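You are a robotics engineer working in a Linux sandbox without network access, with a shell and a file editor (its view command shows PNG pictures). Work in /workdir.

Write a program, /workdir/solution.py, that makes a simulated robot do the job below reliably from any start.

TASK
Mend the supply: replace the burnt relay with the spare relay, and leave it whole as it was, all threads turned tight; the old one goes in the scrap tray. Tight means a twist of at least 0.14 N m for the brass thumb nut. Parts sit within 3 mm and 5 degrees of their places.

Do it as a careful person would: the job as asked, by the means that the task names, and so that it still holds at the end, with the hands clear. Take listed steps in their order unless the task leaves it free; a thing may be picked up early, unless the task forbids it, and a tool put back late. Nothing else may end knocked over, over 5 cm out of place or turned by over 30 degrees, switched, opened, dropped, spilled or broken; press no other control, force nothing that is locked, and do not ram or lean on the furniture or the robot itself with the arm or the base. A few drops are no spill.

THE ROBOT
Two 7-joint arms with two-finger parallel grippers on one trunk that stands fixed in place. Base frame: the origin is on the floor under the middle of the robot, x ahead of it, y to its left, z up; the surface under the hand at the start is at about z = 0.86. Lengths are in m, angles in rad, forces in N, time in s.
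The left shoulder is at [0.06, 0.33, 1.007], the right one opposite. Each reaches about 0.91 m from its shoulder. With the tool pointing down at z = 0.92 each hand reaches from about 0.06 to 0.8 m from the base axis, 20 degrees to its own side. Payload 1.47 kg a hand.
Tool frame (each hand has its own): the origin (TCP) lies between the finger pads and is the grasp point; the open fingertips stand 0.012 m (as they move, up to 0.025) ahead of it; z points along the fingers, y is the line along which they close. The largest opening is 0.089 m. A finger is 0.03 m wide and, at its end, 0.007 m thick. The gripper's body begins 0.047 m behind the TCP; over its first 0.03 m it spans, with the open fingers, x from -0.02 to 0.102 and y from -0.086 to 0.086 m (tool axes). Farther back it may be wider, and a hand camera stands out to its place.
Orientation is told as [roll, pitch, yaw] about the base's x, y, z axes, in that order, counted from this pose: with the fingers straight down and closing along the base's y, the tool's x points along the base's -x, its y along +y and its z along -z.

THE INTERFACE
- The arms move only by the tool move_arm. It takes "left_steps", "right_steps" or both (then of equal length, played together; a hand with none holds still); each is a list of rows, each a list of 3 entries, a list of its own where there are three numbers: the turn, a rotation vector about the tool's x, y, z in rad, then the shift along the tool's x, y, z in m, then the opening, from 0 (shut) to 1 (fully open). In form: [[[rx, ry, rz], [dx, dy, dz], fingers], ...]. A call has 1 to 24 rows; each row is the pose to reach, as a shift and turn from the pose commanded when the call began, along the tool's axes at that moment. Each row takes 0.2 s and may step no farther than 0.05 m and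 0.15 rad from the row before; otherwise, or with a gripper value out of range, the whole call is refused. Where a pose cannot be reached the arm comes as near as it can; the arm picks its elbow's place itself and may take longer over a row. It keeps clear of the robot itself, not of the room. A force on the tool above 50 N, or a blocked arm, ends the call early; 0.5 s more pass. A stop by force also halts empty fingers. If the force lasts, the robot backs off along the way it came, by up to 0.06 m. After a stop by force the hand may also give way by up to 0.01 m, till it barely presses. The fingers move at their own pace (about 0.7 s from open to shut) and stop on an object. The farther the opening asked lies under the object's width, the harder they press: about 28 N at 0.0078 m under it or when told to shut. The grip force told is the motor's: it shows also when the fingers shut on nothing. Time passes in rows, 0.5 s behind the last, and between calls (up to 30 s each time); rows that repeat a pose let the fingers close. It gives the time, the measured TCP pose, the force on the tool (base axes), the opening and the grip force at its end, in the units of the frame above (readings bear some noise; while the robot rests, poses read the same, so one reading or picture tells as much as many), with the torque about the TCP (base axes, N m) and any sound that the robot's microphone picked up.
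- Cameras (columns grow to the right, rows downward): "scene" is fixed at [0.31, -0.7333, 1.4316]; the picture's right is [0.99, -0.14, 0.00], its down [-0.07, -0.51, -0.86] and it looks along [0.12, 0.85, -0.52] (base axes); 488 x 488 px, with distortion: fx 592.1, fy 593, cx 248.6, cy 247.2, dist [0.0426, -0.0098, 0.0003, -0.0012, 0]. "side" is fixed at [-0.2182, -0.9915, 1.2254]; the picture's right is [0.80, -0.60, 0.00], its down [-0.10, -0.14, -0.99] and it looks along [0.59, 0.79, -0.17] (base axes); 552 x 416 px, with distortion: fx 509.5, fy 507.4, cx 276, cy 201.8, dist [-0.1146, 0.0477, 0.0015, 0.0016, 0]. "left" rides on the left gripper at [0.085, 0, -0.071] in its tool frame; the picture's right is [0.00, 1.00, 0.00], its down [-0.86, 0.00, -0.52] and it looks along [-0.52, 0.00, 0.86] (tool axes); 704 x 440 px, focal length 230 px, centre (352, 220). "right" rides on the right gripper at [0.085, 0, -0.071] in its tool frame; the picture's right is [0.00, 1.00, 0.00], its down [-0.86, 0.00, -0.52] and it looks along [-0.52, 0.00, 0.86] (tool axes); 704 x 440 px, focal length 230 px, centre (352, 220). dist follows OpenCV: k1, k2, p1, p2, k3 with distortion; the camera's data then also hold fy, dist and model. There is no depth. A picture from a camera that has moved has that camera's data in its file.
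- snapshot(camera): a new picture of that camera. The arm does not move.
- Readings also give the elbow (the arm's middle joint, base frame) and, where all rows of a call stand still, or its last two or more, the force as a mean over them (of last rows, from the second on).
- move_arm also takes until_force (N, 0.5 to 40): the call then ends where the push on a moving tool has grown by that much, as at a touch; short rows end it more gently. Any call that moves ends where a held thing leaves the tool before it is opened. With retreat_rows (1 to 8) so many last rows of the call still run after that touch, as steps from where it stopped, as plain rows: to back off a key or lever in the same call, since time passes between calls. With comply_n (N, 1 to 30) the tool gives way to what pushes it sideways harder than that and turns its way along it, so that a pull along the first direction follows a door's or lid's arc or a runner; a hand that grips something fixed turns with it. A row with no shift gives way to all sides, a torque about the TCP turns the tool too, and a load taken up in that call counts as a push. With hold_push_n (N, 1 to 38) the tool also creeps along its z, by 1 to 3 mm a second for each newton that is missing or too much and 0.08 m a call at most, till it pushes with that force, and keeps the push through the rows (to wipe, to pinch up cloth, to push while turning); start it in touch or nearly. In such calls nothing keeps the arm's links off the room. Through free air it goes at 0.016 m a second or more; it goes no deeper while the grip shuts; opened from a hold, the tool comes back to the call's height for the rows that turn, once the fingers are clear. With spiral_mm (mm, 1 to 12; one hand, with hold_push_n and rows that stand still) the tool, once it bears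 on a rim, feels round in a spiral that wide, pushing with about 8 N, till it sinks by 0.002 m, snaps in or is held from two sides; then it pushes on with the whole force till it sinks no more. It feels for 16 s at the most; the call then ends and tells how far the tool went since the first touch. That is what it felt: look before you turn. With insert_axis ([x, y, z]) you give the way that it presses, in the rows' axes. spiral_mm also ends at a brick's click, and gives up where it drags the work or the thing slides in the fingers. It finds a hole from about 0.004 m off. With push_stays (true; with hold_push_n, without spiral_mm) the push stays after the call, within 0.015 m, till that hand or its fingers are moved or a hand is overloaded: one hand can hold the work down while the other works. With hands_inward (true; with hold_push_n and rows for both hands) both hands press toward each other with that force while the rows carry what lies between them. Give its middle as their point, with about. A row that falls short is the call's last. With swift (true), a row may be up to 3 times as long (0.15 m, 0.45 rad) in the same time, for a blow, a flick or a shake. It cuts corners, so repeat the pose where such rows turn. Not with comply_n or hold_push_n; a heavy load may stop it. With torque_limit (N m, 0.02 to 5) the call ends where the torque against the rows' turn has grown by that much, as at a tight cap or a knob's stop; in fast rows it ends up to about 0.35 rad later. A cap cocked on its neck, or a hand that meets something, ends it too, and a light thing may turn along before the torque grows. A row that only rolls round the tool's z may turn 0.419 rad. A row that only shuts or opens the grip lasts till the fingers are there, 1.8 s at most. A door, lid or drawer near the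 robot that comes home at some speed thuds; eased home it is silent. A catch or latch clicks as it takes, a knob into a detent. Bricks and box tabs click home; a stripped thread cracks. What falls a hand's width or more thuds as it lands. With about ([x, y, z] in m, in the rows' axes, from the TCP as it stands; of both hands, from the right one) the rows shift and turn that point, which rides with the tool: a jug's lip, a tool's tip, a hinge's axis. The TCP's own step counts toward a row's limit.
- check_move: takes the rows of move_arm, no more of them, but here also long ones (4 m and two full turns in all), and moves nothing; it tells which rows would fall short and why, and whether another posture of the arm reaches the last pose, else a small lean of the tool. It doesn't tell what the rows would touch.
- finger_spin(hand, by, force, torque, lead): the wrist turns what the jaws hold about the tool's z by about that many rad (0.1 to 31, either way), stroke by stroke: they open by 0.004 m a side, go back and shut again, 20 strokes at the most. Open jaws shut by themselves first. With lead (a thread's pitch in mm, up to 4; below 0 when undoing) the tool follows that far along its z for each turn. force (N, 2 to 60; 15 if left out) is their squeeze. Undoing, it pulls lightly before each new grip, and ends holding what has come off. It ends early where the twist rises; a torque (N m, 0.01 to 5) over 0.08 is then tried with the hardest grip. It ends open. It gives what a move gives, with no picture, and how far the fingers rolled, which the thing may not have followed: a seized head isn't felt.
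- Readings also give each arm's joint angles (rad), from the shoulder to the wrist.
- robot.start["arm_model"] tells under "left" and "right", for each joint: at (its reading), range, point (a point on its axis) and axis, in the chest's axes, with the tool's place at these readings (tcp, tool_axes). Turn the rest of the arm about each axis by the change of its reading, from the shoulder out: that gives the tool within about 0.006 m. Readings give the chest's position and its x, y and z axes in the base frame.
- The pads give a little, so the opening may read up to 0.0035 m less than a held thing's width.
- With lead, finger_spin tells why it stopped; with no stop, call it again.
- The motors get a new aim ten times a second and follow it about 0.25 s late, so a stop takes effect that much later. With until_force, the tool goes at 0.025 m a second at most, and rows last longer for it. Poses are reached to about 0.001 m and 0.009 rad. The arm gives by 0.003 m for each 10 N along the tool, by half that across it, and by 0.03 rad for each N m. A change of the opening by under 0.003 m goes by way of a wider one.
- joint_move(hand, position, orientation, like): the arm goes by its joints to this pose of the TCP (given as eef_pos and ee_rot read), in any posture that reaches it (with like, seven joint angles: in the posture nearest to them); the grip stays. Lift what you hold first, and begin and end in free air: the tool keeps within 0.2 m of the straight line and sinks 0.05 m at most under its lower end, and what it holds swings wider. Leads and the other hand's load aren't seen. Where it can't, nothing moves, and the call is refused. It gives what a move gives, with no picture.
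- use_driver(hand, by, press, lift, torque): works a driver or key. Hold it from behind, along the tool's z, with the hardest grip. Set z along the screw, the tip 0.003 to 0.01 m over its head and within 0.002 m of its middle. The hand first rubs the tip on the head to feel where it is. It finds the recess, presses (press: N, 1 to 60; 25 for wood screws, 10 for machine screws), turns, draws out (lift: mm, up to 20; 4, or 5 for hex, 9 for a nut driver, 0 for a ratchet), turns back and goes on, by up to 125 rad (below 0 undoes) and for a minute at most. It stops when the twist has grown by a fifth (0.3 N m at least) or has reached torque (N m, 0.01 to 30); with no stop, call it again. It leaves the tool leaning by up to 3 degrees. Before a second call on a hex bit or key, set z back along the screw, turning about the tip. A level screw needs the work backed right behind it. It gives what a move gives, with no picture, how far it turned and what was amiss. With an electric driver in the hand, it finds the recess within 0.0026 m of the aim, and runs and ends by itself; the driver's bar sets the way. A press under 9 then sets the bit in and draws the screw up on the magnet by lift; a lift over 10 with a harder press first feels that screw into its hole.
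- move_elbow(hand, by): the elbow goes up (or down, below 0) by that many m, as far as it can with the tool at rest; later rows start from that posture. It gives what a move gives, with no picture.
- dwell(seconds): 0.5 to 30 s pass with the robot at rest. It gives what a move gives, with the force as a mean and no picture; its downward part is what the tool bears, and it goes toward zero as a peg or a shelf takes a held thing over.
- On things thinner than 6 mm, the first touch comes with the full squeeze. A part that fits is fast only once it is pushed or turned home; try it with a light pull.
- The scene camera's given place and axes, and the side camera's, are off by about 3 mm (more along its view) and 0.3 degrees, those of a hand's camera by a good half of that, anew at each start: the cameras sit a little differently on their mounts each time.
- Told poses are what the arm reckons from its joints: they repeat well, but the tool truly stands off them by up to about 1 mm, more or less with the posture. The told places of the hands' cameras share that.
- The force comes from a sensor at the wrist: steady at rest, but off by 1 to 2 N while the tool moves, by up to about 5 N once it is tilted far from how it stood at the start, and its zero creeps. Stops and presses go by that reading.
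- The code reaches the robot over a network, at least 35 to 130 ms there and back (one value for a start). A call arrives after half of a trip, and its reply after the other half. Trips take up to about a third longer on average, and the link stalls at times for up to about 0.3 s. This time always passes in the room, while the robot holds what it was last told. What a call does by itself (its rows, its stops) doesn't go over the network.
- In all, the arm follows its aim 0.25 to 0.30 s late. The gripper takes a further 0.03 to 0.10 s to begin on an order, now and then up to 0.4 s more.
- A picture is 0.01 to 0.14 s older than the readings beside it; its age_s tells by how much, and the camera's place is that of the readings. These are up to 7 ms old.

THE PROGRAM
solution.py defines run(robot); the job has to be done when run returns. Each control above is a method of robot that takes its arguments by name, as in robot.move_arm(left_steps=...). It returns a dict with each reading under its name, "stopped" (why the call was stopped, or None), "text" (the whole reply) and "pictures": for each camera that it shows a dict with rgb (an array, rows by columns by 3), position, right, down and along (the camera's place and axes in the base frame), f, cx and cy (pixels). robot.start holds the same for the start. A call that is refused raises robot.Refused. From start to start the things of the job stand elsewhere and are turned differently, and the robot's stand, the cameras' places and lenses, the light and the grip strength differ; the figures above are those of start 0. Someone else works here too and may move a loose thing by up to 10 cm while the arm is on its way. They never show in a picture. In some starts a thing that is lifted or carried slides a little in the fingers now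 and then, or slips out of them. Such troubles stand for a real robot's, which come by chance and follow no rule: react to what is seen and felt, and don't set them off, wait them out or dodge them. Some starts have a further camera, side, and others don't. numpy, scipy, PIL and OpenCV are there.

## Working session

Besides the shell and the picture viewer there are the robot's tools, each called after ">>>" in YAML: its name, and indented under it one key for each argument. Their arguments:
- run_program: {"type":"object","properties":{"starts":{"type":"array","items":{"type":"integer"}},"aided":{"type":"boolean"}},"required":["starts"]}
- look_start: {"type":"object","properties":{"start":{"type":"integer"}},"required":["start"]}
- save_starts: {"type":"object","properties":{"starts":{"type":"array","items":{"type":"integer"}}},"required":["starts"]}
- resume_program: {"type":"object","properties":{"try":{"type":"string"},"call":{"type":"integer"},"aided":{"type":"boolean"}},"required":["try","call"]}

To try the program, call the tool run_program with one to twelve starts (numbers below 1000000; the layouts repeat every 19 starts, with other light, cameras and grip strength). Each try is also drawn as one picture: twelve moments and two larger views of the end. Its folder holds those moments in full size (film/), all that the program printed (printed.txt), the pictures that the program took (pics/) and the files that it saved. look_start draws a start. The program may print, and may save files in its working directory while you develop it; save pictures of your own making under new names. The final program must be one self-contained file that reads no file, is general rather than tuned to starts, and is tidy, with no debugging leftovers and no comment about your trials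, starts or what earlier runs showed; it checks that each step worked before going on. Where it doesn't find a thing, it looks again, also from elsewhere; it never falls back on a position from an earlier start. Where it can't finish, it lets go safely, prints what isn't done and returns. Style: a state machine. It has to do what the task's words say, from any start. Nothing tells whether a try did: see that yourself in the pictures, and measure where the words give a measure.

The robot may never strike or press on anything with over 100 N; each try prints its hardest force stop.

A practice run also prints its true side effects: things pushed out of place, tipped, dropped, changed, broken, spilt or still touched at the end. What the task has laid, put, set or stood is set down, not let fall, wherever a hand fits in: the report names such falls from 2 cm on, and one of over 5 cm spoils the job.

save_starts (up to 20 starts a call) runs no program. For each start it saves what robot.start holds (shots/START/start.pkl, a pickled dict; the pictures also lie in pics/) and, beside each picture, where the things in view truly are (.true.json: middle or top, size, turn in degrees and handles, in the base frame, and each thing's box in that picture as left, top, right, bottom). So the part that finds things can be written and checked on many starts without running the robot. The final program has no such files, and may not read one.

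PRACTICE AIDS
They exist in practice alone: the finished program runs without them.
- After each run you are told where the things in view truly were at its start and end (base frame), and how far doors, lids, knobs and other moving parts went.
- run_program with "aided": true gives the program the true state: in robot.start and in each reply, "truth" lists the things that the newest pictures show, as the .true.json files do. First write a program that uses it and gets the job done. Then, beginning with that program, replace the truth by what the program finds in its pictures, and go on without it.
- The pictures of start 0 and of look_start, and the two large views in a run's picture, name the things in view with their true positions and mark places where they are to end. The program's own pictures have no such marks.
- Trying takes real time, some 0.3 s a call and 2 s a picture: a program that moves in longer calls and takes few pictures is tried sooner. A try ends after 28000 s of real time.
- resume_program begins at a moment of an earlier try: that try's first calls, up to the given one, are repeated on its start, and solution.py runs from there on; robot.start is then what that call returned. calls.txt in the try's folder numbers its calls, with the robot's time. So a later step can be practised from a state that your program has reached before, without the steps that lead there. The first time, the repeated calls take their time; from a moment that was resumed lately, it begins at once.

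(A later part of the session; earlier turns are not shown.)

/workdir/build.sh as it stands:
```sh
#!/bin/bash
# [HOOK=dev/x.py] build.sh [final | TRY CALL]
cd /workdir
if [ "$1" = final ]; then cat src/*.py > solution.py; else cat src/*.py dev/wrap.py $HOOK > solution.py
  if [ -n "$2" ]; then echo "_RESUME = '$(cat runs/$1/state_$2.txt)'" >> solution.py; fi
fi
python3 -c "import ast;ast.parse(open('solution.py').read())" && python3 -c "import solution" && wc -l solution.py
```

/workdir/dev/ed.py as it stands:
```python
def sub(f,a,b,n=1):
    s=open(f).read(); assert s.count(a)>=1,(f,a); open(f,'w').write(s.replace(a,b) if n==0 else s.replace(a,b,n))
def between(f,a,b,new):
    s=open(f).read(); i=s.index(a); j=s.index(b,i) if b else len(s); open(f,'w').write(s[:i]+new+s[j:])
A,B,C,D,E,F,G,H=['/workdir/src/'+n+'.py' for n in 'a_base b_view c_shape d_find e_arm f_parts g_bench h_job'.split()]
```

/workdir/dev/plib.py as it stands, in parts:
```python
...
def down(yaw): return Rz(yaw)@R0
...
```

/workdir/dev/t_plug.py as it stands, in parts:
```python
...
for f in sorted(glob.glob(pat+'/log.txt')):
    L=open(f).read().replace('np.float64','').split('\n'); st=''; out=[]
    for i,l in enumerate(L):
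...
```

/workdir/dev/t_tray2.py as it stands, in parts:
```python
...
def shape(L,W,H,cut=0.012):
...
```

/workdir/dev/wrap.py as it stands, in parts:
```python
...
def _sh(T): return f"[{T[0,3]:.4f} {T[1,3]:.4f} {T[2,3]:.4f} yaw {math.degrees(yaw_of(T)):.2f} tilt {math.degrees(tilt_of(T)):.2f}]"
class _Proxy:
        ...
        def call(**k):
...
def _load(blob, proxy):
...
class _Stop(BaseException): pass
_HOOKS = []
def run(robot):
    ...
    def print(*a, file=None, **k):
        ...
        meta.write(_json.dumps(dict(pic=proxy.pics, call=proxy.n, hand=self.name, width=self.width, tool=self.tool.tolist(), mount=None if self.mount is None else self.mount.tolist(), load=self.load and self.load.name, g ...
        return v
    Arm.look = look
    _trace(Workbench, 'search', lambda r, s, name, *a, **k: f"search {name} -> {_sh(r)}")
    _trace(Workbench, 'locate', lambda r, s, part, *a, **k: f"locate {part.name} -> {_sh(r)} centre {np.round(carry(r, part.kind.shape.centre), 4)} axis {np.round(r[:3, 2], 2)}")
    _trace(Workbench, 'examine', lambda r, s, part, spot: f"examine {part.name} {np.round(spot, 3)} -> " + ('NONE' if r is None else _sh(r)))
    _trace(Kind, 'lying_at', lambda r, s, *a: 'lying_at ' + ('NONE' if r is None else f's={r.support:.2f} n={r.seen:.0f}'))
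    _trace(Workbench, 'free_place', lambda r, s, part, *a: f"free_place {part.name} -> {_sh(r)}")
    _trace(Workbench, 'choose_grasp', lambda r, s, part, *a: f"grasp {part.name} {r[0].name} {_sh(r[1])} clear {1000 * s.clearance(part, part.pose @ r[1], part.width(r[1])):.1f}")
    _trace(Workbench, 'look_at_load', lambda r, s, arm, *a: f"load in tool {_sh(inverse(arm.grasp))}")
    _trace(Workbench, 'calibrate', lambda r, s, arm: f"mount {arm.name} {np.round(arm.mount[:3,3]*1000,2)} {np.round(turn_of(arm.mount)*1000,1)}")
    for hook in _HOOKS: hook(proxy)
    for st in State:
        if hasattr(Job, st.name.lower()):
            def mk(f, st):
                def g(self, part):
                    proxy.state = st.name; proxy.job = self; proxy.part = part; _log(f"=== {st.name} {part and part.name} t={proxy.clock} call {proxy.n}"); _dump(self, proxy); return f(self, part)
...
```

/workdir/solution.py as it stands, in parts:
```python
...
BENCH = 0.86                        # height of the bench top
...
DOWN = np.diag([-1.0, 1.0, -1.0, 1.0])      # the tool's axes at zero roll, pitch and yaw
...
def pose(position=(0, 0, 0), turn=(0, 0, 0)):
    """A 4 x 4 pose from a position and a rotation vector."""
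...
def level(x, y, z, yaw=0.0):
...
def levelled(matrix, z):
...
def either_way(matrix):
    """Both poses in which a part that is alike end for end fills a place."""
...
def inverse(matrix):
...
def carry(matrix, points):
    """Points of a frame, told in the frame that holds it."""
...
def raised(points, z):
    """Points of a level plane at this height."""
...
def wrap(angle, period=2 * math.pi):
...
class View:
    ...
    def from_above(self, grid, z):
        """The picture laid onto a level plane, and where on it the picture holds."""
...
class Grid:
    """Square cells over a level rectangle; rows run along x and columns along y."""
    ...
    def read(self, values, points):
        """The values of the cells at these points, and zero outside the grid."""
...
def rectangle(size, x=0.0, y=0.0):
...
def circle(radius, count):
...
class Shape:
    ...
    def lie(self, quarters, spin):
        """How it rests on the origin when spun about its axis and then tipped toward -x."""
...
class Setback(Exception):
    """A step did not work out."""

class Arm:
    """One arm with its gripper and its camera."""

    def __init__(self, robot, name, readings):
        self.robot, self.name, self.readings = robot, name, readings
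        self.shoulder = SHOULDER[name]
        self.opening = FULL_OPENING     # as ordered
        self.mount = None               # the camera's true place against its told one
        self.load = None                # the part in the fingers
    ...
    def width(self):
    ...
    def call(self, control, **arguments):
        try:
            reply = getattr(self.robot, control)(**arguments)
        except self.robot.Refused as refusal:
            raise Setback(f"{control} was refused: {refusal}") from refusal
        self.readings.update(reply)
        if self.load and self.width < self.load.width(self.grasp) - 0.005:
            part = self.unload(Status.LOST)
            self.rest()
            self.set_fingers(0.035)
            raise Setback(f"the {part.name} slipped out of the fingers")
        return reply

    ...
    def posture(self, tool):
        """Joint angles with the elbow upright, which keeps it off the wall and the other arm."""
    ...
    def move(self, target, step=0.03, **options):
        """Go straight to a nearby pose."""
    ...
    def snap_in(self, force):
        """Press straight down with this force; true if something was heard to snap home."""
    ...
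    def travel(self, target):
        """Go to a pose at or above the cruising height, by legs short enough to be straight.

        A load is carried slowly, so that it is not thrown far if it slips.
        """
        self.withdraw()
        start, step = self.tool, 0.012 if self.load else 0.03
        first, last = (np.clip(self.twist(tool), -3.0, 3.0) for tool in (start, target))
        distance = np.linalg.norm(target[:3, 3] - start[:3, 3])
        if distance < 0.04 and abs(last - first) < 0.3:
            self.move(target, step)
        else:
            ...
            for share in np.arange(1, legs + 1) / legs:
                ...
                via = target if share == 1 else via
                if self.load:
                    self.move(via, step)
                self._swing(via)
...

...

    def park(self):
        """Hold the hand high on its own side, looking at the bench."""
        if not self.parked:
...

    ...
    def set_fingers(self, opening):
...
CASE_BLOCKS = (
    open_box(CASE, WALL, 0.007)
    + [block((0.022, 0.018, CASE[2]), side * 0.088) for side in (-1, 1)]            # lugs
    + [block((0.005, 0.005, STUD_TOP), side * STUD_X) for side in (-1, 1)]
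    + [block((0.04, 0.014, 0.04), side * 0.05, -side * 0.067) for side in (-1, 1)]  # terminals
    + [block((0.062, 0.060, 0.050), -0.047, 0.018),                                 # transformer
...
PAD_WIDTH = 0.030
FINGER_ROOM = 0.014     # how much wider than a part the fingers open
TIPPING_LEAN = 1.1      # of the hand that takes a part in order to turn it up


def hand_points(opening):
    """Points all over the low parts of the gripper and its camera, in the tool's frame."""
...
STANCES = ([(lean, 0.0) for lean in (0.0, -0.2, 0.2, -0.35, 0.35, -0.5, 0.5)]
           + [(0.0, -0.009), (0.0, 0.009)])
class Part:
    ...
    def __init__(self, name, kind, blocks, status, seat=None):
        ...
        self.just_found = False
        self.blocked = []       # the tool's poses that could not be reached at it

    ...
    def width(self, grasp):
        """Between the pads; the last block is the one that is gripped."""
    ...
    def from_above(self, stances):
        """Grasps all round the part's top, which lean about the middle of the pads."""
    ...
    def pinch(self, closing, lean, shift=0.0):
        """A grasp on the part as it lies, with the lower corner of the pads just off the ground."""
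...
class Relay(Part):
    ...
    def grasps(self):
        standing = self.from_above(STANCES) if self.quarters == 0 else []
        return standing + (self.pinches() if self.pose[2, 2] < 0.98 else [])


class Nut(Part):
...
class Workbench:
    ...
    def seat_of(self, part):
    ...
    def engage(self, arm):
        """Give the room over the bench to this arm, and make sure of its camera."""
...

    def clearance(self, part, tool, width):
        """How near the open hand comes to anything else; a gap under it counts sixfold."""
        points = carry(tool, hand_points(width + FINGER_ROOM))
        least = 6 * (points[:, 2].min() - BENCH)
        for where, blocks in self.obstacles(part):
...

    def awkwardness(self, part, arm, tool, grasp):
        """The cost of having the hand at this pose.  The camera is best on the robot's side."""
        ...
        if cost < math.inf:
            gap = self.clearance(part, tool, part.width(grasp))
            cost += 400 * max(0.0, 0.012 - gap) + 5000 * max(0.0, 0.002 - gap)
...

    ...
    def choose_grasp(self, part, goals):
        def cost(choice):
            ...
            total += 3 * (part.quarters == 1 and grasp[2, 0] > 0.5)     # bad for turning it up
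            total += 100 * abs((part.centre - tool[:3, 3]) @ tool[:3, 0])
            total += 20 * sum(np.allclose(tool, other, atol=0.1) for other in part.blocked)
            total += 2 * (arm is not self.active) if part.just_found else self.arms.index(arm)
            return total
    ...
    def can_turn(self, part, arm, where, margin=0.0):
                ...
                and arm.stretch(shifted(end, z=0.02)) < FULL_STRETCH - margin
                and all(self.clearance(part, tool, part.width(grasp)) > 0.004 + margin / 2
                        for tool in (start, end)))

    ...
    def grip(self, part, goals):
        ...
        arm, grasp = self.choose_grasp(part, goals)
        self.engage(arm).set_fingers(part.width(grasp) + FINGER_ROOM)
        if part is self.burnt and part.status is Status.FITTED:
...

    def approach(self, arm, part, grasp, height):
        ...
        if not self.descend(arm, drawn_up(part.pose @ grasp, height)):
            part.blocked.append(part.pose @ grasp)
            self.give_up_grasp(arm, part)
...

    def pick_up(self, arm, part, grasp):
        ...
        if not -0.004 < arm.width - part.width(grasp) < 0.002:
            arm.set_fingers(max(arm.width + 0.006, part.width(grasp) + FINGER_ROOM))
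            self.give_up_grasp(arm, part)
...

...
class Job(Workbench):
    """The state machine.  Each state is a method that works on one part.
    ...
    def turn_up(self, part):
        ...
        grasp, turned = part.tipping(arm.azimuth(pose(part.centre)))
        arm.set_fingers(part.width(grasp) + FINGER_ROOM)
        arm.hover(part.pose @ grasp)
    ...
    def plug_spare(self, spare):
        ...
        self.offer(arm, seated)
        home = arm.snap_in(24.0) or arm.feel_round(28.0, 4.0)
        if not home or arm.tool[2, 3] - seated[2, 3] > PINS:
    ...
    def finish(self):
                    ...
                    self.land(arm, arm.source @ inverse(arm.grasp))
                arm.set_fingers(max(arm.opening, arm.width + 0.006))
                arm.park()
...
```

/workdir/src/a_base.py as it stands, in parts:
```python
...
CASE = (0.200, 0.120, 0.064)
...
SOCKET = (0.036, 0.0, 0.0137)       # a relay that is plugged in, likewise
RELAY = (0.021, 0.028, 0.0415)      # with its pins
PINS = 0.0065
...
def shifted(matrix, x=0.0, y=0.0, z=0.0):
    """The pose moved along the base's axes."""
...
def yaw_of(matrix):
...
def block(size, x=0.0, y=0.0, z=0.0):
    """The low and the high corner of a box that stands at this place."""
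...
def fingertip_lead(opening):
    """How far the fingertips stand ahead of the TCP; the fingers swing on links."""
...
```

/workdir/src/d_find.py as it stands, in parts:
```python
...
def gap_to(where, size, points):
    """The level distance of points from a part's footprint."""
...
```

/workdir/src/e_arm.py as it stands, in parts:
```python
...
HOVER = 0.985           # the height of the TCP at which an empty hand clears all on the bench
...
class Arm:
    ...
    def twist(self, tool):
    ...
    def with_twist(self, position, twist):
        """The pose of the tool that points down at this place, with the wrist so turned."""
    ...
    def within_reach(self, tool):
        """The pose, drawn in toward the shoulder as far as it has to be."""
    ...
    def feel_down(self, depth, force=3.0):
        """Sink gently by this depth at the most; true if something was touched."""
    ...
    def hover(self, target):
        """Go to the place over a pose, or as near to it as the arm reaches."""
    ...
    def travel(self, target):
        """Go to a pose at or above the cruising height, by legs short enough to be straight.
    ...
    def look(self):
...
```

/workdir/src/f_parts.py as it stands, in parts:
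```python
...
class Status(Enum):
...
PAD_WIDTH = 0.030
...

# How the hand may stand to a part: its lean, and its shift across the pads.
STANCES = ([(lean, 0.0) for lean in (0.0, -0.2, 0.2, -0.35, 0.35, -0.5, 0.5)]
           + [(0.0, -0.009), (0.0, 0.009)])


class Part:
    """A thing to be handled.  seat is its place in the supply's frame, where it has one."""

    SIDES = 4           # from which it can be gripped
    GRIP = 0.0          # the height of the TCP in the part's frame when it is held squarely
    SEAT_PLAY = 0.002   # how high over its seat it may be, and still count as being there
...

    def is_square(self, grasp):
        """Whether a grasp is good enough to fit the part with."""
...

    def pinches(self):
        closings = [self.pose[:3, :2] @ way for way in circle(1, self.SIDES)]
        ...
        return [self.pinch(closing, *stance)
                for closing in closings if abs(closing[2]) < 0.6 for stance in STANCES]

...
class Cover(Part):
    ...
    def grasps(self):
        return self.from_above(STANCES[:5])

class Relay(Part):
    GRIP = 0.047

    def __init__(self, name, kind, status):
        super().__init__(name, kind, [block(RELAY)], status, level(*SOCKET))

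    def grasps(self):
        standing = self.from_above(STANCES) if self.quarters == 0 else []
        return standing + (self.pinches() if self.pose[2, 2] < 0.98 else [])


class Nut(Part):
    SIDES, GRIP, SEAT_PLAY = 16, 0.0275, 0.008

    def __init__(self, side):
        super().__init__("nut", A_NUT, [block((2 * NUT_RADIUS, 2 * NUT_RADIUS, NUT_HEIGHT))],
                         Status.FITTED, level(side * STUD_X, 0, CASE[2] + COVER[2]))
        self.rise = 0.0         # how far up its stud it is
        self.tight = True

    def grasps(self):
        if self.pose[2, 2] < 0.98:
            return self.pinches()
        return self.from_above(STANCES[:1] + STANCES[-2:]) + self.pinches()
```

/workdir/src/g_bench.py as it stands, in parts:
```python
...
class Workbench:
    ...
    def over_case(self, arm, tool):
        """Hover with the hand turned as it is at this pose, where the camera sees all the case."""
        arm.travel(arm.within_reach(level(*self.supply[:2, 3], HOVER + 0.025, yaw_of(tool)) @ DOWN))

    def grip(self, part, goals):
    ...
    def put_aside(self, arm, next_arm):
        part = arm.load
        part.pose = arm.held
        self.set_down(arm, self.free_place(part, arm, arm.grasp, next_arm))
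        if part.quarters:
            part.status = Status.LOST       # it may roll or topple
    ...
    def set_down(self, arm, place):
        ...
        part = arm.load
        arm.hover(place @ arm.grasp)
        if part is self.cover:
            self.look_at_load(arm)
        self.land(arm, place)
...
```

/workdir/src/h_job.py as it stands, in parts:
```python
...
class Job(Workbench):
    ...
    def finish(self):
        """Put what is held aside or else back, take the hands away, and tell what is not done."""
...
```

```bash
cd /workdir; cat >> /tmp/e1.py <<'E'
sub(F,'''FINGER_ROOM = 0.014     # how much wider than a part the fingers open
''','''FINGER_ROOM = 0.014     # how much wider than a part the fingers open
LEAST_ROOM = 0.006      # and how much in a tight spot
''')
sub(F,"# the tool's poses that could not be reached at it","# the tool's poses where it was stopped on the way to it")
sub(F,'''        standing = self.from_above(STANCES) if self.quarters == 0 else []
        return standing + (self.pinches() if self.pose[2, 2] < 0.98 else [])
''','''        standing = self.from_above(STANCES) if self.quarters == 0 else []
        pinches = self.pinches() if self.pose[2, 2] < 0.98 else []
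        return standing + pinches + [pinch @ pose((0, 0, -0.008)) for pinch in pinches]
''')
between(G,'    def clearance(self','        least = 6 *','''    def clearance(self, part, tool, grasp):
        """How near the barely open hand comes to anything else; a gap under it counts sixfold."""
        points = carry(tool, hand_points(part.width(grasp) + LEAST_ROOM))
''')
sub(G,'''    def awkwardness(self''','''    def opening_for(self, part, grasp):
        """An opening that shares out the play between the two sides of each finger."""
        gap = self.clearance(part, part.pose @ grasp, grasp)
        return part.width(grasp) + np.clip(gap + LEAST_ROOM / 2, LEAST_ROOM, FINGER_ROOM)

    def awkwardness(self''')
sub(G,"gap = self.clearance(part, tool, part.width(grasp))","gap = self.clearance(part, tool, grasp)")
sub(G,'''                and all(self.clearance(part, tool, part.width(grasp)) > 0.004 + margin / 2
                        for tool in (start, end)))''','''                and all(self.clearance(part, tool, grasp) > 0.006 + margin / 2
                        for tool in (start, end)))''')
sub(G,'''            total += 100 * abs((part.centre - tool[:3, 3]) @ tool[:3, 0])
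            total += 20 * sum(np.allclose(tool, other, atol=0.1) for other in part.blocked)
''','''            total += np.abs(carry(inverse(tool), part.centre)) @ (100, 0, 30)
            total += 20 * sum(np.allclose(tool, stop, atol=0.1) and tool[2, 3] < stop[2, 3] + 0.002
                              for stop in part.blocked)
''')
sub(G,"self.engage(arm).set_fingers(part.width(grasp) + FINGER_ROOM)","self.engage(arm).set_fingers(self.opening_for(part, grasp))")
sub(H,"arm.set_fingers(part.width(grasp) + FINGER_ROOM)","arm.set_fingers(self.opening_for(part, grasp))")
sub(G,"part.blocked.append(part.pose @ grasp)","part.blocked += either_way(arm.tool)")
sub(G,"arm.set_fingers(max(arm.width + 0.006, part.width(grasp) + FINGER_ROOM))","arm.set_fingers(max(arm.width + LEAST_ROOM, self.opening_for(part, grasp)))")
sub(H,"arm.set_fingers(max(arm.opening, arm.width + 0.006))","arm.set_fingers(max(arm.opening, arm.width + LEAST_ROOM))")
sub(H,"arm.snap_in(24.0)","arm.snap_in(34.0)")
sub('/workdir/dev/wrap.py',"part.pose @ r[1], part.width(r[1]))","part.pose @ r[1], r[1])")
# joint moves that are refused
between(E,'''                if self.load:
                    self.move(via, step)''','    def park(self)','''                if self.load or not self.swing(via):
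                    self.move(via, step)
                    self.swing(via)
        if np.linalg.norm(self.tool[:3, 3] - target[:3, 3]) > 0.01:
            raise Setback(f"the {self.name} hand did not get where it was sent")

    def swing(self, target):
        """Go to a pose by the joints, into the upright posture; false if that is refused."""
        self.parked = False
        angles = Rotation.from_matrix((target @ DOWN)[:3, :3]).as_euler("xyz")
        with suppress(Refusal):
            self.call("joint_move", hand=self.name, position=target[:3, 3].tolist(),
                      orientation=angles.tolist(), like=self.posture(target))
            return True
        return False

''')
sub(E,'''class Arm:''','''class Refusal(Setback):
    """The robot would not carry out an order."""


class Arm:''')
sub(E,'raise Setback(f"{control} was refused','raise Refusal(f"{control} was refused')
E
python3 /tmp/e1.py; ./build.sh; cat dev/t_plan.py | head -40
cat > dev/t_incase.py <<'E'
import sys; sys.path.insert(0,'/workdir')
import solution as S, numpy as np, math, cv2
from solution import *
class R: pass
d,_,_,_=S._load(open('/workdir/runs/040_start89/state_222.txt').read(),R())
job=Job.__new__(Job); job.__dict__.update(d); part=job.spare
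g=job.choose_grasp(part,either_way(job.seat_of(part))); print(S._sh(g[1]),job.clearance(part,part.pose@g[1],g[1]),job.opening_for(part,g[1]))
rng=np.random.default_rng(0); sup=levelled(job.supply,BENCH)
pts=Grid((-0.0105,-0.014),(0.0106,0.0141),0.0035).points.reshape(-1,2); pts=np.vstack([raised(pts,z) for z in np.linspace(0.002,0.0415,8)])
B=np.array(CASE_BLOCKS); im=np.full((500,820,3),255,np.uint8); px=lambda p:(int(410+4000*p[0]),int(250-4000*p[1]))
for lo,hi in B: cv2.rectangle(im,px(lo),px(hi),(0,0,0),1)
res=[]
while len(res)<int(sys.argv[1]):
    q=rng.choice([1,1,1,1,2]); w=level(rng.uniform(-.1,.1),rng.uniform(-.06,.06),0.0101,rng.uniform(0,7))@part.kind.shape.lie(q,rng.integers(4)*math.pi/2)
    P=carry(w,pts)
    if (np.abs(P[:,:2])>(0.097,0.057)).any() or ((P[:,None]>B[:,0])&(P[:,None]<B[:,1])).all(2).any(): continue
    part.pose=sup@w; part.blocked=[]
    arm,g=job.choose_grasp(part,either_way(job.seat_of(part))); c=job.clearance(part,part.pose@g,g); res.append((c,q))
    col=(0,160,0) if c>0.002 else (0,200,255) if c>0 else (0,0,255)
    cv2.polylines(im,[cv2.convexHull(np.array([px(p) for p in P]))],True,col,1) if c<=0 else cv2.circle(im,px(P.mean(0)),4,col,-1)
c=np.array(res); print('ok',(c[:,0]>0.002).mean(),'marginal',((c[:,0]>0)&(c[:,0]<=0.002)).mean(),'bad',(c[:,0]<=0).mean(),'bad<-1mm',(c[:,0]<=-0.001).mean())
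cv2.imwrite('/workdir/v/a.png',im)
E
time python3 dev/t_incase.py 200
```

```text
2223 solution.py
import glob,sys,time,traceback
for _f in sorted(glob.glob('/workdir/src/*.py')): exec(compile(open(_f).read(),_f,'exec'))
sys.path.insert(0,'/workdir/dev')
from truth import *
def sh(T): return f"({T[0,3]:.3f},{T[1,3]:.3f},{math.degrees(yaw_of(T)):.0f})"
class R: pass
for s in map(int,sys.argv[1:]):
    r=R(); r.start=start(s); j=Job(r); t0=time.time()
    try:
        j.find_supply(j.first_views)
        for p in (j.tray,j.spare): j.find_standing(p,j.first_views)
        for v in j.first_views: j.add_to_map(v)
        t1=time.time()
        arm,g=j.choose_grasp(j.cover,[j.cover.pose]); j.cover_place=j.free_place(j.cover,arm,g,arm)
        o=f"{s} sup {sh(j.supply)} cover {arm.name[0]} {sh(j.cover_place)}"
        for n in j.nuts:
            a=j.nearest_arm(n.pose[:2,3]); n.status=Status.HELD; st=a.strain(a.with_twist(n.pose[:3,3],0)); n.pose=a.with_twist(n.pose[:3,3],2.6)@DOWN; n.pose=j.free_place(n,a,n.grasps()[0],a); n.status=Status.LOOSE; o+=f" nut {a.name[0]}{st:.1f} {sh(n.pose)}"
        def tip(p):
            global o
            keep=p.pose
            for q in (1,2):
                p.pose=level(*keep[:2,3],BENCH,1.0)@p.kind.shape.lie(q,0); a,g=j.choose_grasp(p,[keep]); na=j.nearest_arm(j.seat_of(p)[:2,3])
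                P=j.free_place(p,a,g,na); na=next((x for x in j.arms if j.can_turn(p,x,P)),na); pin,tu=p.lying(P).tipping(na.azimuth(pose(p.lying(P).centre)))
                o+=f" [{a.name[0]}{na.name[0]} {'ok' if j.can_turn(p,na,P) else 'NO'} {na.stretch(P@pin):.2f}]"
            p.pose=keep
        for n in j.nuts: tip(n)
        j.cover.status=Status.LOOSE; j.cover.pose=j.cover_place
        if abs(wrap(yaw_of(j.supply)-truth(s)['supply cover'][0]['yaw']))>1: j.supply=j.supply@HALF_TURN
        j.place_supply(j.supply)
        G=j.places_in_tray(j.burnt); a,g=j.choose_grasp(j.burnt,G); ok=j.onward(j.burnt,a,g,G)[1]; o+=f" | burnt {a.name[0]} {math.degrees(yaw_of(g)):.0f}/{tilt_of(g):.2f} {ok:.1f} cl {j.clearance(j.burnt,j.burnt.pose@g,j.burnt.width(g)):.3f}"
        j.burnt.status=Status.HELD
        if ok==math.inf: o+=' via '+sh(j.free_place(j.burnt,a,g,j.nearest_arm(G[0][:2,3])))
        seat=j.seat_of(j.spare); G=[seat,seat@HALF_TURN]; a,g=j.choose_grasp(j.spare,G); ok=j.onward(j.spare,a,g,G)[1]; o+=f" | spare {a.name[0]} {math.degrees(yaw_of(g)):.0f}/{tilt_of(g):.2f} {ok:.1f} cl {j.clearance(j.spare,j.spare.pose@g,j.spare.width(g)):.3f}"
        if ok==math.inf: o+=' via '+sh(j.free_place(j.spare,a,g,j.nearest_arm(G[0][:2,3])))
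        tip(j.spare)
        print(o,f"{t1-t0:.0f}s {time.time()-t1:.0f}s",flush=True)
    except Exception as e: print(s,'EXC',repr(e),traceback.format_exc()[-400:])
[0.0000 0.0243 0.0291 yaw -90.00 tilt 69.95] 0.0010598635820824667 0.027000000000000003
ok 0.49 marginal 0.165 bad 0.345 bad<-1mm 0.23
real	0m18.591s
user	0m18.694s
sys	0m0.034s
```

View /workdir/v/a.png

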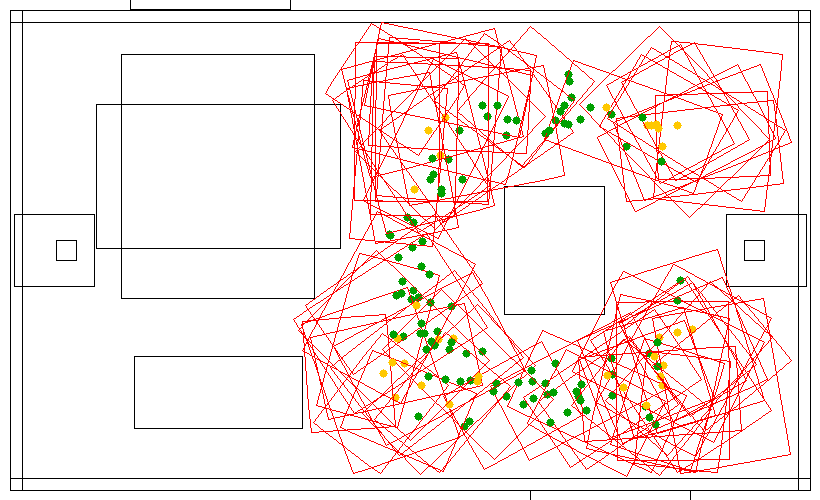

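```bash
cd /workdir; cat > /tmp/q.py <<'E'
import sys; sys.path.insert(0,'/workdir')
import solution as S, numpy as np, math, cv2, functools
from solution import *
S.hand_points=functools.lru_cache(None)(S.hand_points)
class R: pass
d,_,_,_=S._load(open('/workdir/runs/040_start89/state_222.txt').read(),R())
job=Job.__new__(Job); job.__dict__.update(d); part=job.spare
rng=np.random.default_rng(0); sup=levelled(job.supply,BENCH)
pts=Grid((-0.0105,-0.014),(0.0106,0.0141),0.0035).points.reshape(-1,2); pts=np.vstack([raised(pts,z) for z in np.linspace(0.002,0.0415,12)])
B=np.array(CASE_BLOCKS); lo,hi=B[:,0],B[:,1]
def clear(tool,op):
    p=carry(tool,S.hand_points(round(op,3))); p=p[p[:,2]<0.09][:,None]
    o=np.maximum(lo-p,p-hi)*(1,1,6); return (np.linalg.norm(np.maximum(o,0),axis=2)+np.minimum(o.max(2),0)).min()
rows=[];n=0
F=list(product((0,-.2,.2,-.4,.4),(0,-.009,.009,-.018,.018),(0,.008,.014),(0,-.2,.2),(0,-.35,.35)))
Fa=np.abs(np.array(F))
while n<120:
    q=rng.choice([0,1,1,1,1,2]); w=level(rng.uniform(-.1,.1),rng.uniform(-.06,.06),0.0101,rng.uniform(0,7))@part.kind.shape.lie(q,rng.integers(4)*math.pi/2)
    P=carry(w,pts)
    if (np.abs(P[:,:2])>(0.097,0.057)).any() or ((P[:,None]>B[:,0])&(P[:,None]<B[:,1])).all(2).any(): continue
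    part.pose=w; n+=1; best=np.full(len(F),-1.0); top=P[:,2].max()
    for c in [w[:3,k] for k in range(3) if abs(w[2,k])<0.6]:
        for i,(lean,shift,back,roll,yaw) in enumerate(F):
            t=w@part.pinch(c,lean,shift)@pose((0,0,-back))
            t=t@pose((0,0,0.02))@pose(turn=(roll,0,yaw))@pose((0,0,-0.02))
            L=carry(inverse(t),P); ins=(np.abs(L[:,0])<0.017)&(L[:,2]<0.026)
            if (ins&(np.abs(L[:,0])<0.013)&(L[:,2]<0.019)).sum()<10: continue
            a,b=L[ins,1].min(),L[ins,1].max()
            best[i]=max(best[i],clear(t@pose((0,(a+b)/2,0)),b-a+0.006))
    rows.append(best)
rows=np.array(rows); np.save('/tmp/rows.npy',rows)
def rep(name,m):
    b=rows[:,m].max(1); print(f"{name:32s} n={m.sum():4d} >2mm {(b>0.002).mean():.2f} >0 {(b>0).mean():.2f} >-1 {(b>-0.001).mean():.2f}")
le,sh,ba,ro,ya=Fa.T
rep('base',((le==0)|(sh==0))&(sh<.01)&(ba<.01)&(ro==0)&(ya==0))
rep('+sh18',((le==0)|(sh==0))&(ba<.01)&(ro==0)&(ya==0))
rep('+sh18+back14',((le==0)|(sh==0))&(ro==0)&(ya==0))
rep('lean x shift',(ro==0)&(ya==0))
rep('+roll',(ya==0)); rep('+yaw',(ro==0)); rep('all',le>=0); rep('all no lean',le==0); rep('all back<=8',ba<.01); rep('all sh<=9',sh<.01)
E
time python3 /tmp/q.py
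```

```text
base                             n=  14 >2mm 0.52 >0 0.68 >-1 0.86
+sh18                            n=  18 >2mm 0.63 >0 0.83 >-1 0.92
+sh18+back14                     n=  27 >2mm 0.77 >0 0.85 >-1 0.94
lean x shift                     n=  75 >2mm 0.82 >0 0.88 >-1 0.97
+roll                            n= 225 >2mm 0.86 >0 0.94 >-1 1.00
+yaw                             n= 225 >2mm 0.86 >0 0.90 >-1 0.99
all                              n= 675 >2mm 0.92 >0 0.98 >-1 1.00
all no lean                      n= 135 >2mm 0.88 >0 0.94 >-1 1.00
all back<=8                      n= 450 >2mm 0.88 >0 0.94 >-1 1.00
all sh<=9                        n= 405 >2mm 0.89 >0 0.97 >-1 1.00
real	1m13.749s
user	1m13.018s
sys	0m0.124s
```

```bash
cd /workdir; grep -n "class Grid" -A22 src/*.py | head -40; grep -n "def gap_to" -A8 src/*.py; cat > /tmp/e2.py <<'E'
exec(open('/workdir/dev/ed.py').read())
between(F,'# How the hand may stand','class Part:','''# How the hand may stand to a part: its lean, and its shift across the pads.
LEANS = [(lean, 0.0) for lean in (0.0, -0.2, 0.2, -0.35, 0.35, -0.5, 0.5)]
STANCES = LEANS + [(0.0, -0.009), (0.0, 0.009)]
# Changes to a grasp that get the fingers into tight spots: aside, less deep, and aslant.
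DODGES = [pose((shift, 0, 0.015 - back), (slant, 0, 0)) @ pose((0, 0, -0.015))
          for shift, back, slant in product((0, -0.009, 0.009, -0.018, 0.018), (0, 0.008, 0.014),
                                            (0, -0.2, 0.2))]


''')
sub(F,"DODGES = [","SQUEEZES = [".replace("SQUEEZES","VARIANTS"))
sub(F,'''          for shift, back, slant in product((0, -0.009, 0.009, -0.018, 0.018), (0, 0.008, 0.014),
                                            (0, -0.2, 0.2))]''','''            for shift in (0, -0.009, 0.009, -0.018, 0.018)
            for back in (0, 0.008, 0.014) for slant in (0, -0.2, 0.2)]''')
sub(F,'''    def is_square(self''','''    def span(self, grasp):
        """The opening with which the pads would just graze it on their way down."""
        return self.width(grasp)

    def is_square(self''')
sub(F,'''    def pinches(self):''','''    def pinches(self, stances):''')
sub(F,"for stance in STANCES]","for stance in stances]")
between(F,'''    GRIP = 0.047
''','class Nut','''    GRIP = 0.047
    BODY = np.array(list(product(*np.linspace(*block(RELAY) + [(0, 0, PINS), (0, 0, 0)], 8).T)))

    def __init__(self, name, kind, status):
        super().__init__(name, kind, [block(RELAY)], status, level(*SOCKET))

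    def bite(self, grasp):
        """For each point of its body that comes between the pads, how far off their middle."""
        x, y, z = carry(inverse(grasp), self.BODY).T
        return np.abs(y[(np.abs(x) < PAD_WIDTH / 2) & (z < fingertip_lead(self.width(grasp)))])

    def span(self, grasp):
        return max(self.width(grasp), 2 * self.bite(grasp).max(initial=0.0))

    def grasps(self):
        standing = self.from_above(STANCES) if self.quarters == 0 else []
        if self.status is Status.FITTED:
            return standing
        pinches = [pinch @ variant for pinch in self.pinches(LEANS) for variant in VARIANTS]
        return standing + [pinch for pinch in pinches if len(self.bite(pinch)) > len(self.BODY) / 6]


''')
between(F,'''        if self.pose[2, 2] < 0.98:
            return self.pinches()''',None,'''        standing = self.from_above(STANCES[:1] + STANCES[-2:]) if self.pose[2, 2] > 0.98 else []
        return standing + self.pinches(STANCES)
''')
sub(F,"self.from_above(STANCES[:5])","self.from_above(LEANS[:5])")
sub(G,"hand_points(part.width(grasp) + LEAST_ROOM)","hand_points(part.span(grasp) + LEAST_ROOM)")
sub(G,"return part.width(grasp) + np.clip(gap","return part.span(grasp) + np.clip(gap")
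sub(G,'''        arm.travel(arm.within_reach(level(*self.supply[:2, 3], HOVER + 0.025, yaw_of(tool)) @ DOWN))
''','''        post = arm.within_reach(level(*self.supply[:2, 3], HOVER + 0.025, yaw_of(tool)) @ DOWN)
        self.skirt_case(arm, post)
        arm.travel(post)

    def skirt_case(self, arm, target):
        """Carry a relay round the crowded half of the open case, if that lies on its way."""
        if isinstance(arm.load, Relay) and not self.closed:
            start, end = carry(inverse(self.supply), [arm.tool[:3, 3], target[:3, 3]])
            crowded = level(-0.065, 0, 0), (0.09, CASE[1] + 0.02)
            if gap_to(*crowded, np.linspace(start, end)).min() == 0:
                side = math.copysign(0.10, start[1] + end[1] - 0.03)
                for x in np.clip((start[0], end[0]), -0.13, SOCKET[0]):
                    arm.hover(arm.with_twist(carry(self.supply, (x, side, 0)), arm.twist(arm.tool)))
''')
sub(G,'''        part = arm.load
        arm.hover(place @ arm.grasp)
''','''        part = arm.load
        self.skirt_case(arm, place)
        arm.hover(place @ arm.grasp)
''')
sub(H,'''        if arm:
            arm.hover(place @ arm.grasp)
''','''        if arm:
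            self.skirt_case(arm, place)
            arm.hover(place @ arm.grasp)
''')
E
python3 /tmp/e2.py; ./build.sh; sed -i 's/q=rng.choice(\[1,1,1,1,2\])/q=rng.choice([0,1,1,1,1,2])/' dev/t_incase.py; time python3 dev/t_incase.py 100
```

```text
src/b_view.py:107:class Grid:
src/b_view.py-108-    """Square cells over a level rectangle; rows run along x and columns along y."""
src/b_view.py-109-
src/b_view.py-110-    def __init__(self, low, high, step):
src/b_view.py-111-        self.low, self.step = np.array(low, float), step
src/b_view.py-112-        axes = [np.arange(a, b, step) for a, b in zip(low, high)]
src/b_view.py-113-        self.points = np.stack(np.meshgrid(*axes, indexing="ij"), -1)
src/b_view.py-114-        self.shape = self.points.shape[:2]
src/b_view.py-115-
src/b_view.py-116-    def read(self, values, points):
src/b_view.py-117-        """The values of the cells at these points, and zero outside the grid."""
src/b_view.py-118-        cells = (np.moveaxis(np.asarray(points)[..., :2] - self.low, -1, 0)) / self.step
src/b_view.py-119-        return ndimage.map_coordinates(values.astype(np.float32), cells, order=1)
src/b_view.py-120-
src/b_view.py-121-
src/b_view.py-122-def sample(image, pixels):
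src/b_view.py-123-    """The colours at any array of pixels, interpolated."""
src/b_view.py-124-    where = [pixels[..., 1], pixels[..., 0]]
src/b_view.py-125-    return np.stack([ndimage.map_coordinates(image[..., k], where, order=1, mode="nearest")
src/b_view.py-126-                     for k in range(image.shape[2])], -1)
src/b_view.py-127-
src/d_find.py:251:def gap_to(where, size, points):
src/d_find.py-252-    """The level distance of points from a part's footprint."""
src/d_find.py-253-    yaw = yaw_of(where)
src/d_find.py-254-    axes = np.array([(math.cos(yaw), -math.sin(yaw)), (math.sin(yaw), math.cos(yaw))])
src/d_find.py-255-    local = (np.asarray(points)[..., :2] - where[:2, 3]) @ axes
src/d_find.py-256-    return np.linalg.norm(np.maximum(np.abs(local) - np.array(size[:2]) / 2, 0), axis=-1)
src/d_find.py-257-
2255 solution.py
[0.0000 0.0299 0.0312 yaw -90.00 tilt 69.95] 0.0024531428639649982 0.027000003875750224
ok 0.83 marginal 0.09 bad 0.08 bad<-1mm 0.04
real	2m5.870s
user	2m5.987s
sys	0m0.055s
```

```bash
cd /workdir; cat > /tmp/e3.py <<'E'
exec(open('/workdir/dev/ed.py').read())
sub(F,'''        if self.status is Status.FITTED:
            return standing
''','''        if self.pose[2, 2] > 0.98 and not self.just_found:
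            return standing
''')
sub(G,'''            total += np.abs(carry(inverse(tool), part.centre)) @ (100, 0, 30)
''','''            aside, _, ahead = carry(inverse(tool), part.centre)
            total += 100 * abs(aside) + 30 * max(0.0, ahead - 0.022)
''')
E
python3 /tmp/e3.py; ./build.sh 040_start89 222
```

```text
2257 solution.py
```

>>> resume_program:
  try: "040_start89"
  call: 222
  aided: true

```text
start 89: the program ran to its end; ended at 946 s after 353 calls; force stops 0; side effects: none; picture: runs/041_start89/film.png
truly, at the start (base frame, m): bench supply case middle [0.581, -0.181, 0.898], turned -113.0 degrees; supply cover middle [0.589, -0.184, 0.935], turned -113.0 degrees; spare relay middle [0.434, -0.319, 0.881], turned -94.0 degrees; brass thumb nut middle [0.622, -0.105, 0.933], turned -113.0 degrees; brass thumb nut middle [0.555, -0.263, 0.933], turned -113.0 degrees; scrap top [0.499, 0.13, 0.864], turned -90.0 degrees; scrap tray middle [0.499, 0.13, 0.875], turned -90.0 degrees
truly, at the end (base frame, m): bench supply case middle [0.58, -0.181, 0.898], turned -114.0 degrees; supply cover middle [0.587, -0.185, 0.935], turned -114.0 degrees; spare relay middle [0.573, -0.217, 0.894], turned -113.0 degrees; brass thumb nut middle [0.622, -0.106, 0.933], turned 115.0 degrees; brass thumb nut middle [0.552, -0.263, 0.933], turned 111.0 degrees; burnt relay middle [0.499, 0.126, 0.885], turned -90.0 degrees; scrap top [0.499, 0.13, 0.864], turned -90.0 degrees
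t=780.6 A nut is on its seat and bears a twist of 0.26 N m.
t=927.3 A nut is on its seat and bears a twist of 0.23 N m.
t=945.5 The supply is mended.
```

```bash
cd /workdir; grep -n "===\|grasp \|until_force': 34\|spiral\|snap\|REFUSED" runs/041_start89/log.txt | cut -c1-230
```

```text
1:=== PLUG_SPARE spare relay t=356.9 call 222
2:    grasp spare relay right [0.0000 0.0299 0.0312 yaw -90.00 tilt 69.95] clear 2.5
29:=== RECOVER spare relay t=395.7 call 246
47:=== TURN_UP spare relay t=418.4 call 266
64:=== RECOVER spare relay t=472.6 call 281
82:=== PLUG_SPARE spare relay t=495.3 call 301
83:    grasp spare relay right [-0.0000 -0.0000 0.0450 yaw -0.00 tilt 0.00] clear 87.3
115:  332 t=568.1 move_ r {'until_force': 34.0, 'n': 16, 'rz': -0.0, 'd': [-0.1, 0.0, 30.0], 'o': 0.0} p=[0.573, -0.2175, 0.9184] r=[0.0, 0.004, 1.161] F=[0.2, 0.1, 0.2] M=[0.03, -0.05, 0.02] w=0.0281 g=27.2
116:      > heard: snap
125:=== FIT_COVER cover t=572.2 call 337
126:    grasp cover right [0.0000 0.0000 0.0300 yaw -0.00 tilt 0.00] clear 30.1
169:=== START_NUT nut t=623.1 call 377
170:    grasp nut right [0.0000 0.0000 0.0275 yaw 22.50 tilt 0.00] clear 16.4
210:=== TIGHTEN_NUT nut t=675.2 call 413
276:=== START_NUT nut t=780.6 call 471
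277:    grasp nut right [0.0000 0.0000 0.0275 yaw 22.50 tilt 0.00] clear 16.4
316:=== TIGHTEN_NUT nut t=829.1 call 506
379:=== INSPECT None t=927.3 call 561
```

```bash
cd /workdir; cat > dev/x_plug.py <<'E'
def _h(proxy):
    _s = Arm.snap_in
    def si(self, force):
        home = self.tool
        for off in ((0, 0.0045, 0), (0.004, 0, 0), (-0.0025, 0, 0)):
            self.move(shifted(self.tool, z=0.010), 0.003)
            self.move(shifted(home @ pose(off), z=0.010), 0.003); self.feel_down(0.014)
            r = _s(self, force); self.look()
            if r: return r
        self.move(shifted(self.tool, z=0.010), 0.003)
        self.move(shifted(home, z=0.010), 0.003); self.feel_down(0.014)
        return _s(self, force)
    Arm.snap_in = si
    def stop(self, part): self.finish(); raise _Stop
    Job.fit_cover = stop
_HOOKS.append(_h)
E
HOOK=dev/x_plug.py ./build.sh 041_start89 301
```

```text
2273 solution.py
```

>>> resume_program:
  try: "041_start89"
  call: 301
  aided: true

```text
start 89: the program ran to its end; ended at 576 s after 61 calls; force stops 0; side effects: none; picture: runs/042_start89/film.png
truly, at the start (base frame, m): bench supply case middle [0.581, -0.181, 0.898], turned -113.0 degrees; supply cover middle [0.589, -0.184, 0.935], turned -113.0 degrees; spare relay middle [0.434, -0.319, 0.881], turned -94.0 degrees; brass thumb nut middle [0.622, -0.105, 0.933], turned -113.0 degrees; brass thumb nut middle [0.555, -0.263, 0.933], turned -113.0 degrees; scrap top [0.499, 0.13, 0.864], turned -90.0 degrees; scrap tray middle [0.499, 0.13, 0.875], turned -90.0 degrees
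truly, at the end (base frame, m): bench supply case middle [0.58, -0.181, 0.898], turned -114.0 degrees; supply cover middle [0.518, -0.431, 0.871], turned -149.0 degrees; spare relay middle [0.574, -0.216, 0.895], turned -114.0 degrees; brass thumb nut middle [0.471, -0.045, 0.866], turned 93.0 degrees; brass thumb nut middle [0.423, -0.174, 0.866], turned -97.0 degrees; burnt relay middle [0.499, 0.126, 0.885], turned -90.0 degrees; scrap top [0.499, 0.13, 0.864], turned -90.0 degrees
t=575.6 Not done: the cover is not on; a thumb nut is not tight.
```

```bash
cd /workdir; grep -v "near\|stopped in row" runs/042_start89/log.txt | sed 's/np.float64//g' | sed -E "s/SNAP.*('spare relay': [^]]*\][^]]*\]).*/SNAP \1/" | cut -c1-220 | tail -32
```

```text
  332 t=534.6 move_ r {'n': 1, 'rz': -0.002, 'd': [0.1, 0.5, 0.5], 'o': 0.0} p=[0.5715, -0.2185, 0.9342] r=[0.0, 0.002, 1.155] F=[0.1, 0.2, -0.6] M=[0.0, -0.02, -0.01] w=0.0281 g=28.9
  333 t=536.8 move_ r {'until_force': 3.0, 'n': 14, 'rz': -0.0, 'd': [-0.0, 0.0, 20.0], 'o': 0.0} p=[0.5723, -0.2176, 0.9259] r=[0.0, 0.002, 1.155] F=[0.6, 0.9, -0.8] M=[-0.06, -0.1, 0.01] w=0.0281 g=27.7
  334 t=538.2 move_ r {'n': 4, 'rz': -0.0, 'd': [0.0, 0.0, -10.0], 'o': 0.0} p=[0.5717, -0.2178, 0.9363] r=[0.0, 0.002, 1.155] F=[-0.2, 0.2, 0.0] M=[-0.01, -0.05, 0.0] w=0.0281 g=28.3
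  335 t=539.1 move_ r {'n': 2, 'rz': -0.0, 'd': [-0.4, 4.0, 0.4], 'o': 0.0} p=[0.5681, -0.2155, 0.9361] r=[0.0, 0.002, 1.155] F=[-0.3, 0.3, -0.4] M=[-0.02, -0.07, -0.01] w=0.0281 g=27.7
  336 t=541.6 move_ r {'until_force': 3.0, 'n': 10, 'rz': -0.0, 'd': [-0.0, 0.0, 14.0], 'o': 0.0} p=[0.5686, -0.2156, 0.9266] r=[0.002, 0.002, 1.155] F=[-0.2, 0.3, 0.3] M=[-0.04, 0.0, 0.01] w=0.0281 g=27.0
  337 t=544.9 move_ r {'until_force': 34.0, 'n': 16, 'rz': 0.0, 'd': [-0.1, -0.1, 30.0], 'o': 0.0} p=[0.5708, -0.2155, 0.9255] r=[-0.002, -0.003, 1.157] F=[0.4, -0.7, 1.0] M=[0.05, 0.03, -0.01] w=0.0285 g=27.8
  339 t=545.9 SNAP 'spare relay': [([0.571, -0.215, 0.901], -114.0, 2)]
  340 t=547.3 move_ r {'n': 4, 'rz': -0.0, 'd': [-0.0, -0.0, -10.0], 'o': 0.0} p=[0.5711, -0.2152, 0.9349] r=[-0.002, -0.003, 1.157] F=[0.0, 0.0, -0.3] M=[0.03, -0.02, 0.01] w=0.0285 g=27.9
  341 t=548.5 move_ r {'n': 3, 'rz': 0.002, 'd': [5.7, -2.1, -1.0], 'o': 0.0} p=[0.5708, -0.2223, 0.9353] r=[0.005, 0.002, 1.155] F=[0.1, 0.1, 0.0] M=[0.0, -0.02, -0.01] w=0.0285 g=28.1
  342 t=550.8 move_ r {'until_force': 3.0, 'n': 10, 'rz': -0.0, 'd': [-0.0, -0.1, 14.0], 'o': 0.0} p=[0.5713, -0.222, 0.9262] r=[0.004, 0.002, 1.157] F=[0.0, 0.3, 0.7] M=[-0.01, -0.09, -0.01] w=0.0285 g=28.2
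  343 t=554.1 move_ r {'until_force': 34.0, 'n': 16, 'rz': 0.0, 'd': [-0.1, -0.1, 30.0], 'o': 0.0} p=[0.5737, -0.221, 0.9254] r=[-0.007, -0.003, 1.157] F=[-0.4, 0.1, 1.4] M=[-0.03, -0.04, -0.01] w=0.0281 g=27.2
  345 t=555.1 SNAP 'spare relay': [([0.574, -0.22, 0.901], -114.0, 1)]
  346 t=556.6 move_ r {'n': 4, 'rz': 0.0, 'd': [-0.0, -0.1, -10.0], 'o': 0.0} p=[0.5734, -0.221, 0.9342] r=[-0.007, -0.003, 1.157] F=[-0.2, 0.6, -0.2] M=[-0.05, -0.04, -0.01] w=0.0281 g=28.0
  347 t=557.5 move_ r {'n': 2, 'rz': 0.002, 'd': [-5.2, 2.4, -1.7], 'o': 0.0} p=[0.5736, -0.2159, 0.9362] r=[0.0, 0.002, 1.157] F=[-0.4, -0.2, -0.4] M=[0.04, -0.09, 0.0] w=0.0281 g=27.5
  348 t=560.2 move_ r {'until_force': 3.0, 'n': 10, 'rz': 0.0, 'd': [-0.0, 0.0, 14.0], 'o': 0.0} p=[0.5737, -0.2165, 0.925] r=[0.002, 0.004, 1.157] F=[0.1, -0.4, 0.4] M=[-0.02, -0.03, -0.01] w=0.0281 g=27.7
  349 t=563.7 move_ r {'until_force': 34.0, 'n': 16, 'rz': -0.0, 'd': [-0.1, -0.1, 30.0], 'o': 0.0} p=[0.5737, -0.2164, 0.9191] r=[0.0, 0.004, 1.157] F=[-1.9, -0.9, 2.7] M=[-0.06, -0.07, -0.01] w=0.0281 g=27.9
      > heard: snap
  351 t=564.7 SNAP 'spare relay': [([0.574, -0.216, 0.895], -114.0, 3)]
  352 t=565.7 move_ r {'n': 1, 'rz': 0.0, 'd': [0.0, 0.0, 0.0], 'o': 42.1} p=[0.5733, -0.2155, 0.9181] r=[-0.002, 0.004, 1.157] F=[0.1, -0.2, 0.4] M=[0.06, -0.01, 0.0] w=0.0422 g=0.2
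  353 t=566.9 move_ r {'n': 3, 'rz': 0.0, 'd': [0.3, -0.0, -66.9], 'o': 42.1} p=[0.5728, -0.2153, 0.9848] r=[-0.002, 0.004, 1.157] F=[0.0, 0.1, 0.0] M=[0.01, -0.02, -0.01] w=0.0422 g=0.0
  354 t=567.8 joint r {} p=[0.5873, -0.1851, 1.0097] r=[-0.002, 0.005, 1.157] F=[0.0, -0.1, -0.2] M=[0.03, -0.01, 0.0] w=0.0422 g=0.0
  356 t=568.9 SNAP 'spare relay': [([0.574, -0.216, 0.895], -114.0, 3)]
    height spare relay 2.18
=== FIT_COVER cover t=568.9 call 356
  357 t=570.1 move_ r {'n': 1, 'rz': 0.0, 'd': [0.0, 0.0, 0.0], 'o': 48.2} p=[0.5871, -0.1846, 1.0105] r=[-0.002, 0.003, 1.157] F=[-0.2, -0.4, 0.0] M=[0.07, -0.05, -0.01] w=0.0481 g=0.0
  358 t=572.0 joint r {} p=[0.525, -0.2358, 1.0959] r=[0.003, 0.0, 1.042] F=[0.1, -0.1, 0.1] M=[0.03, -0.03, -0.01] w=0.0481 g=0.2
  359 t=573.0 joint r {} p=[0.4626, -0.2883, 1.1838] r=[-0.004, -0.007, 0.894] F=[-0.1, 0.3, 0.4] M=[-0.02, -0.02, 0.0] w=0.0481 g=0.0
  360 t=574.1 joint r {} p=[0.4001, -0.34, 1.2694] r=[-0.002, 0.0, 0.718] F=[0.2, 0.0, -0.1] M=[0.03, -0.01, 0.0] w=0.0481 g=0.1
  361 t=574.8 move_ l {'n': 1, 'rz': 0.0, 'd': [0.0, 0.0, 0.0], 'o': 88.8} p=[0.4, 0.3402, 1.2701] r=[0.0, -0.002, -0.712] F=[0.2, 0.2, 0.3] M=[-0.02, 0.02, 0.02] w=0.0888 g=0.0 el=0.327
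  362 t=575.6 move_ l {'n': 1, 'rz': 0.0, 'd': [-0.1, -0.2, 0.1], 'o': 88.8} p=[0.4, 0.3401, 1.2702] r=[0.0, -0.002, -0.712] F=[0.3, 0.0, 0.2] M=[0.0, 0.04, 0.02] w=0.0888 g=0.0 el=0.327
Not done: the cover is not on; a thumb nut is not tight.
END 575.6 {'bench supply case': [([0.58, -0.181, 0.898], -114.0, 0)], 'supply cover': [([0.518, -0.431, 0.871], -149.0, 0)], 'spare relay': [([0.574, -0.216, 0.895], -114.0, 3)], 'brass thumb nut': [([0.471, -0.045, 0.86
```

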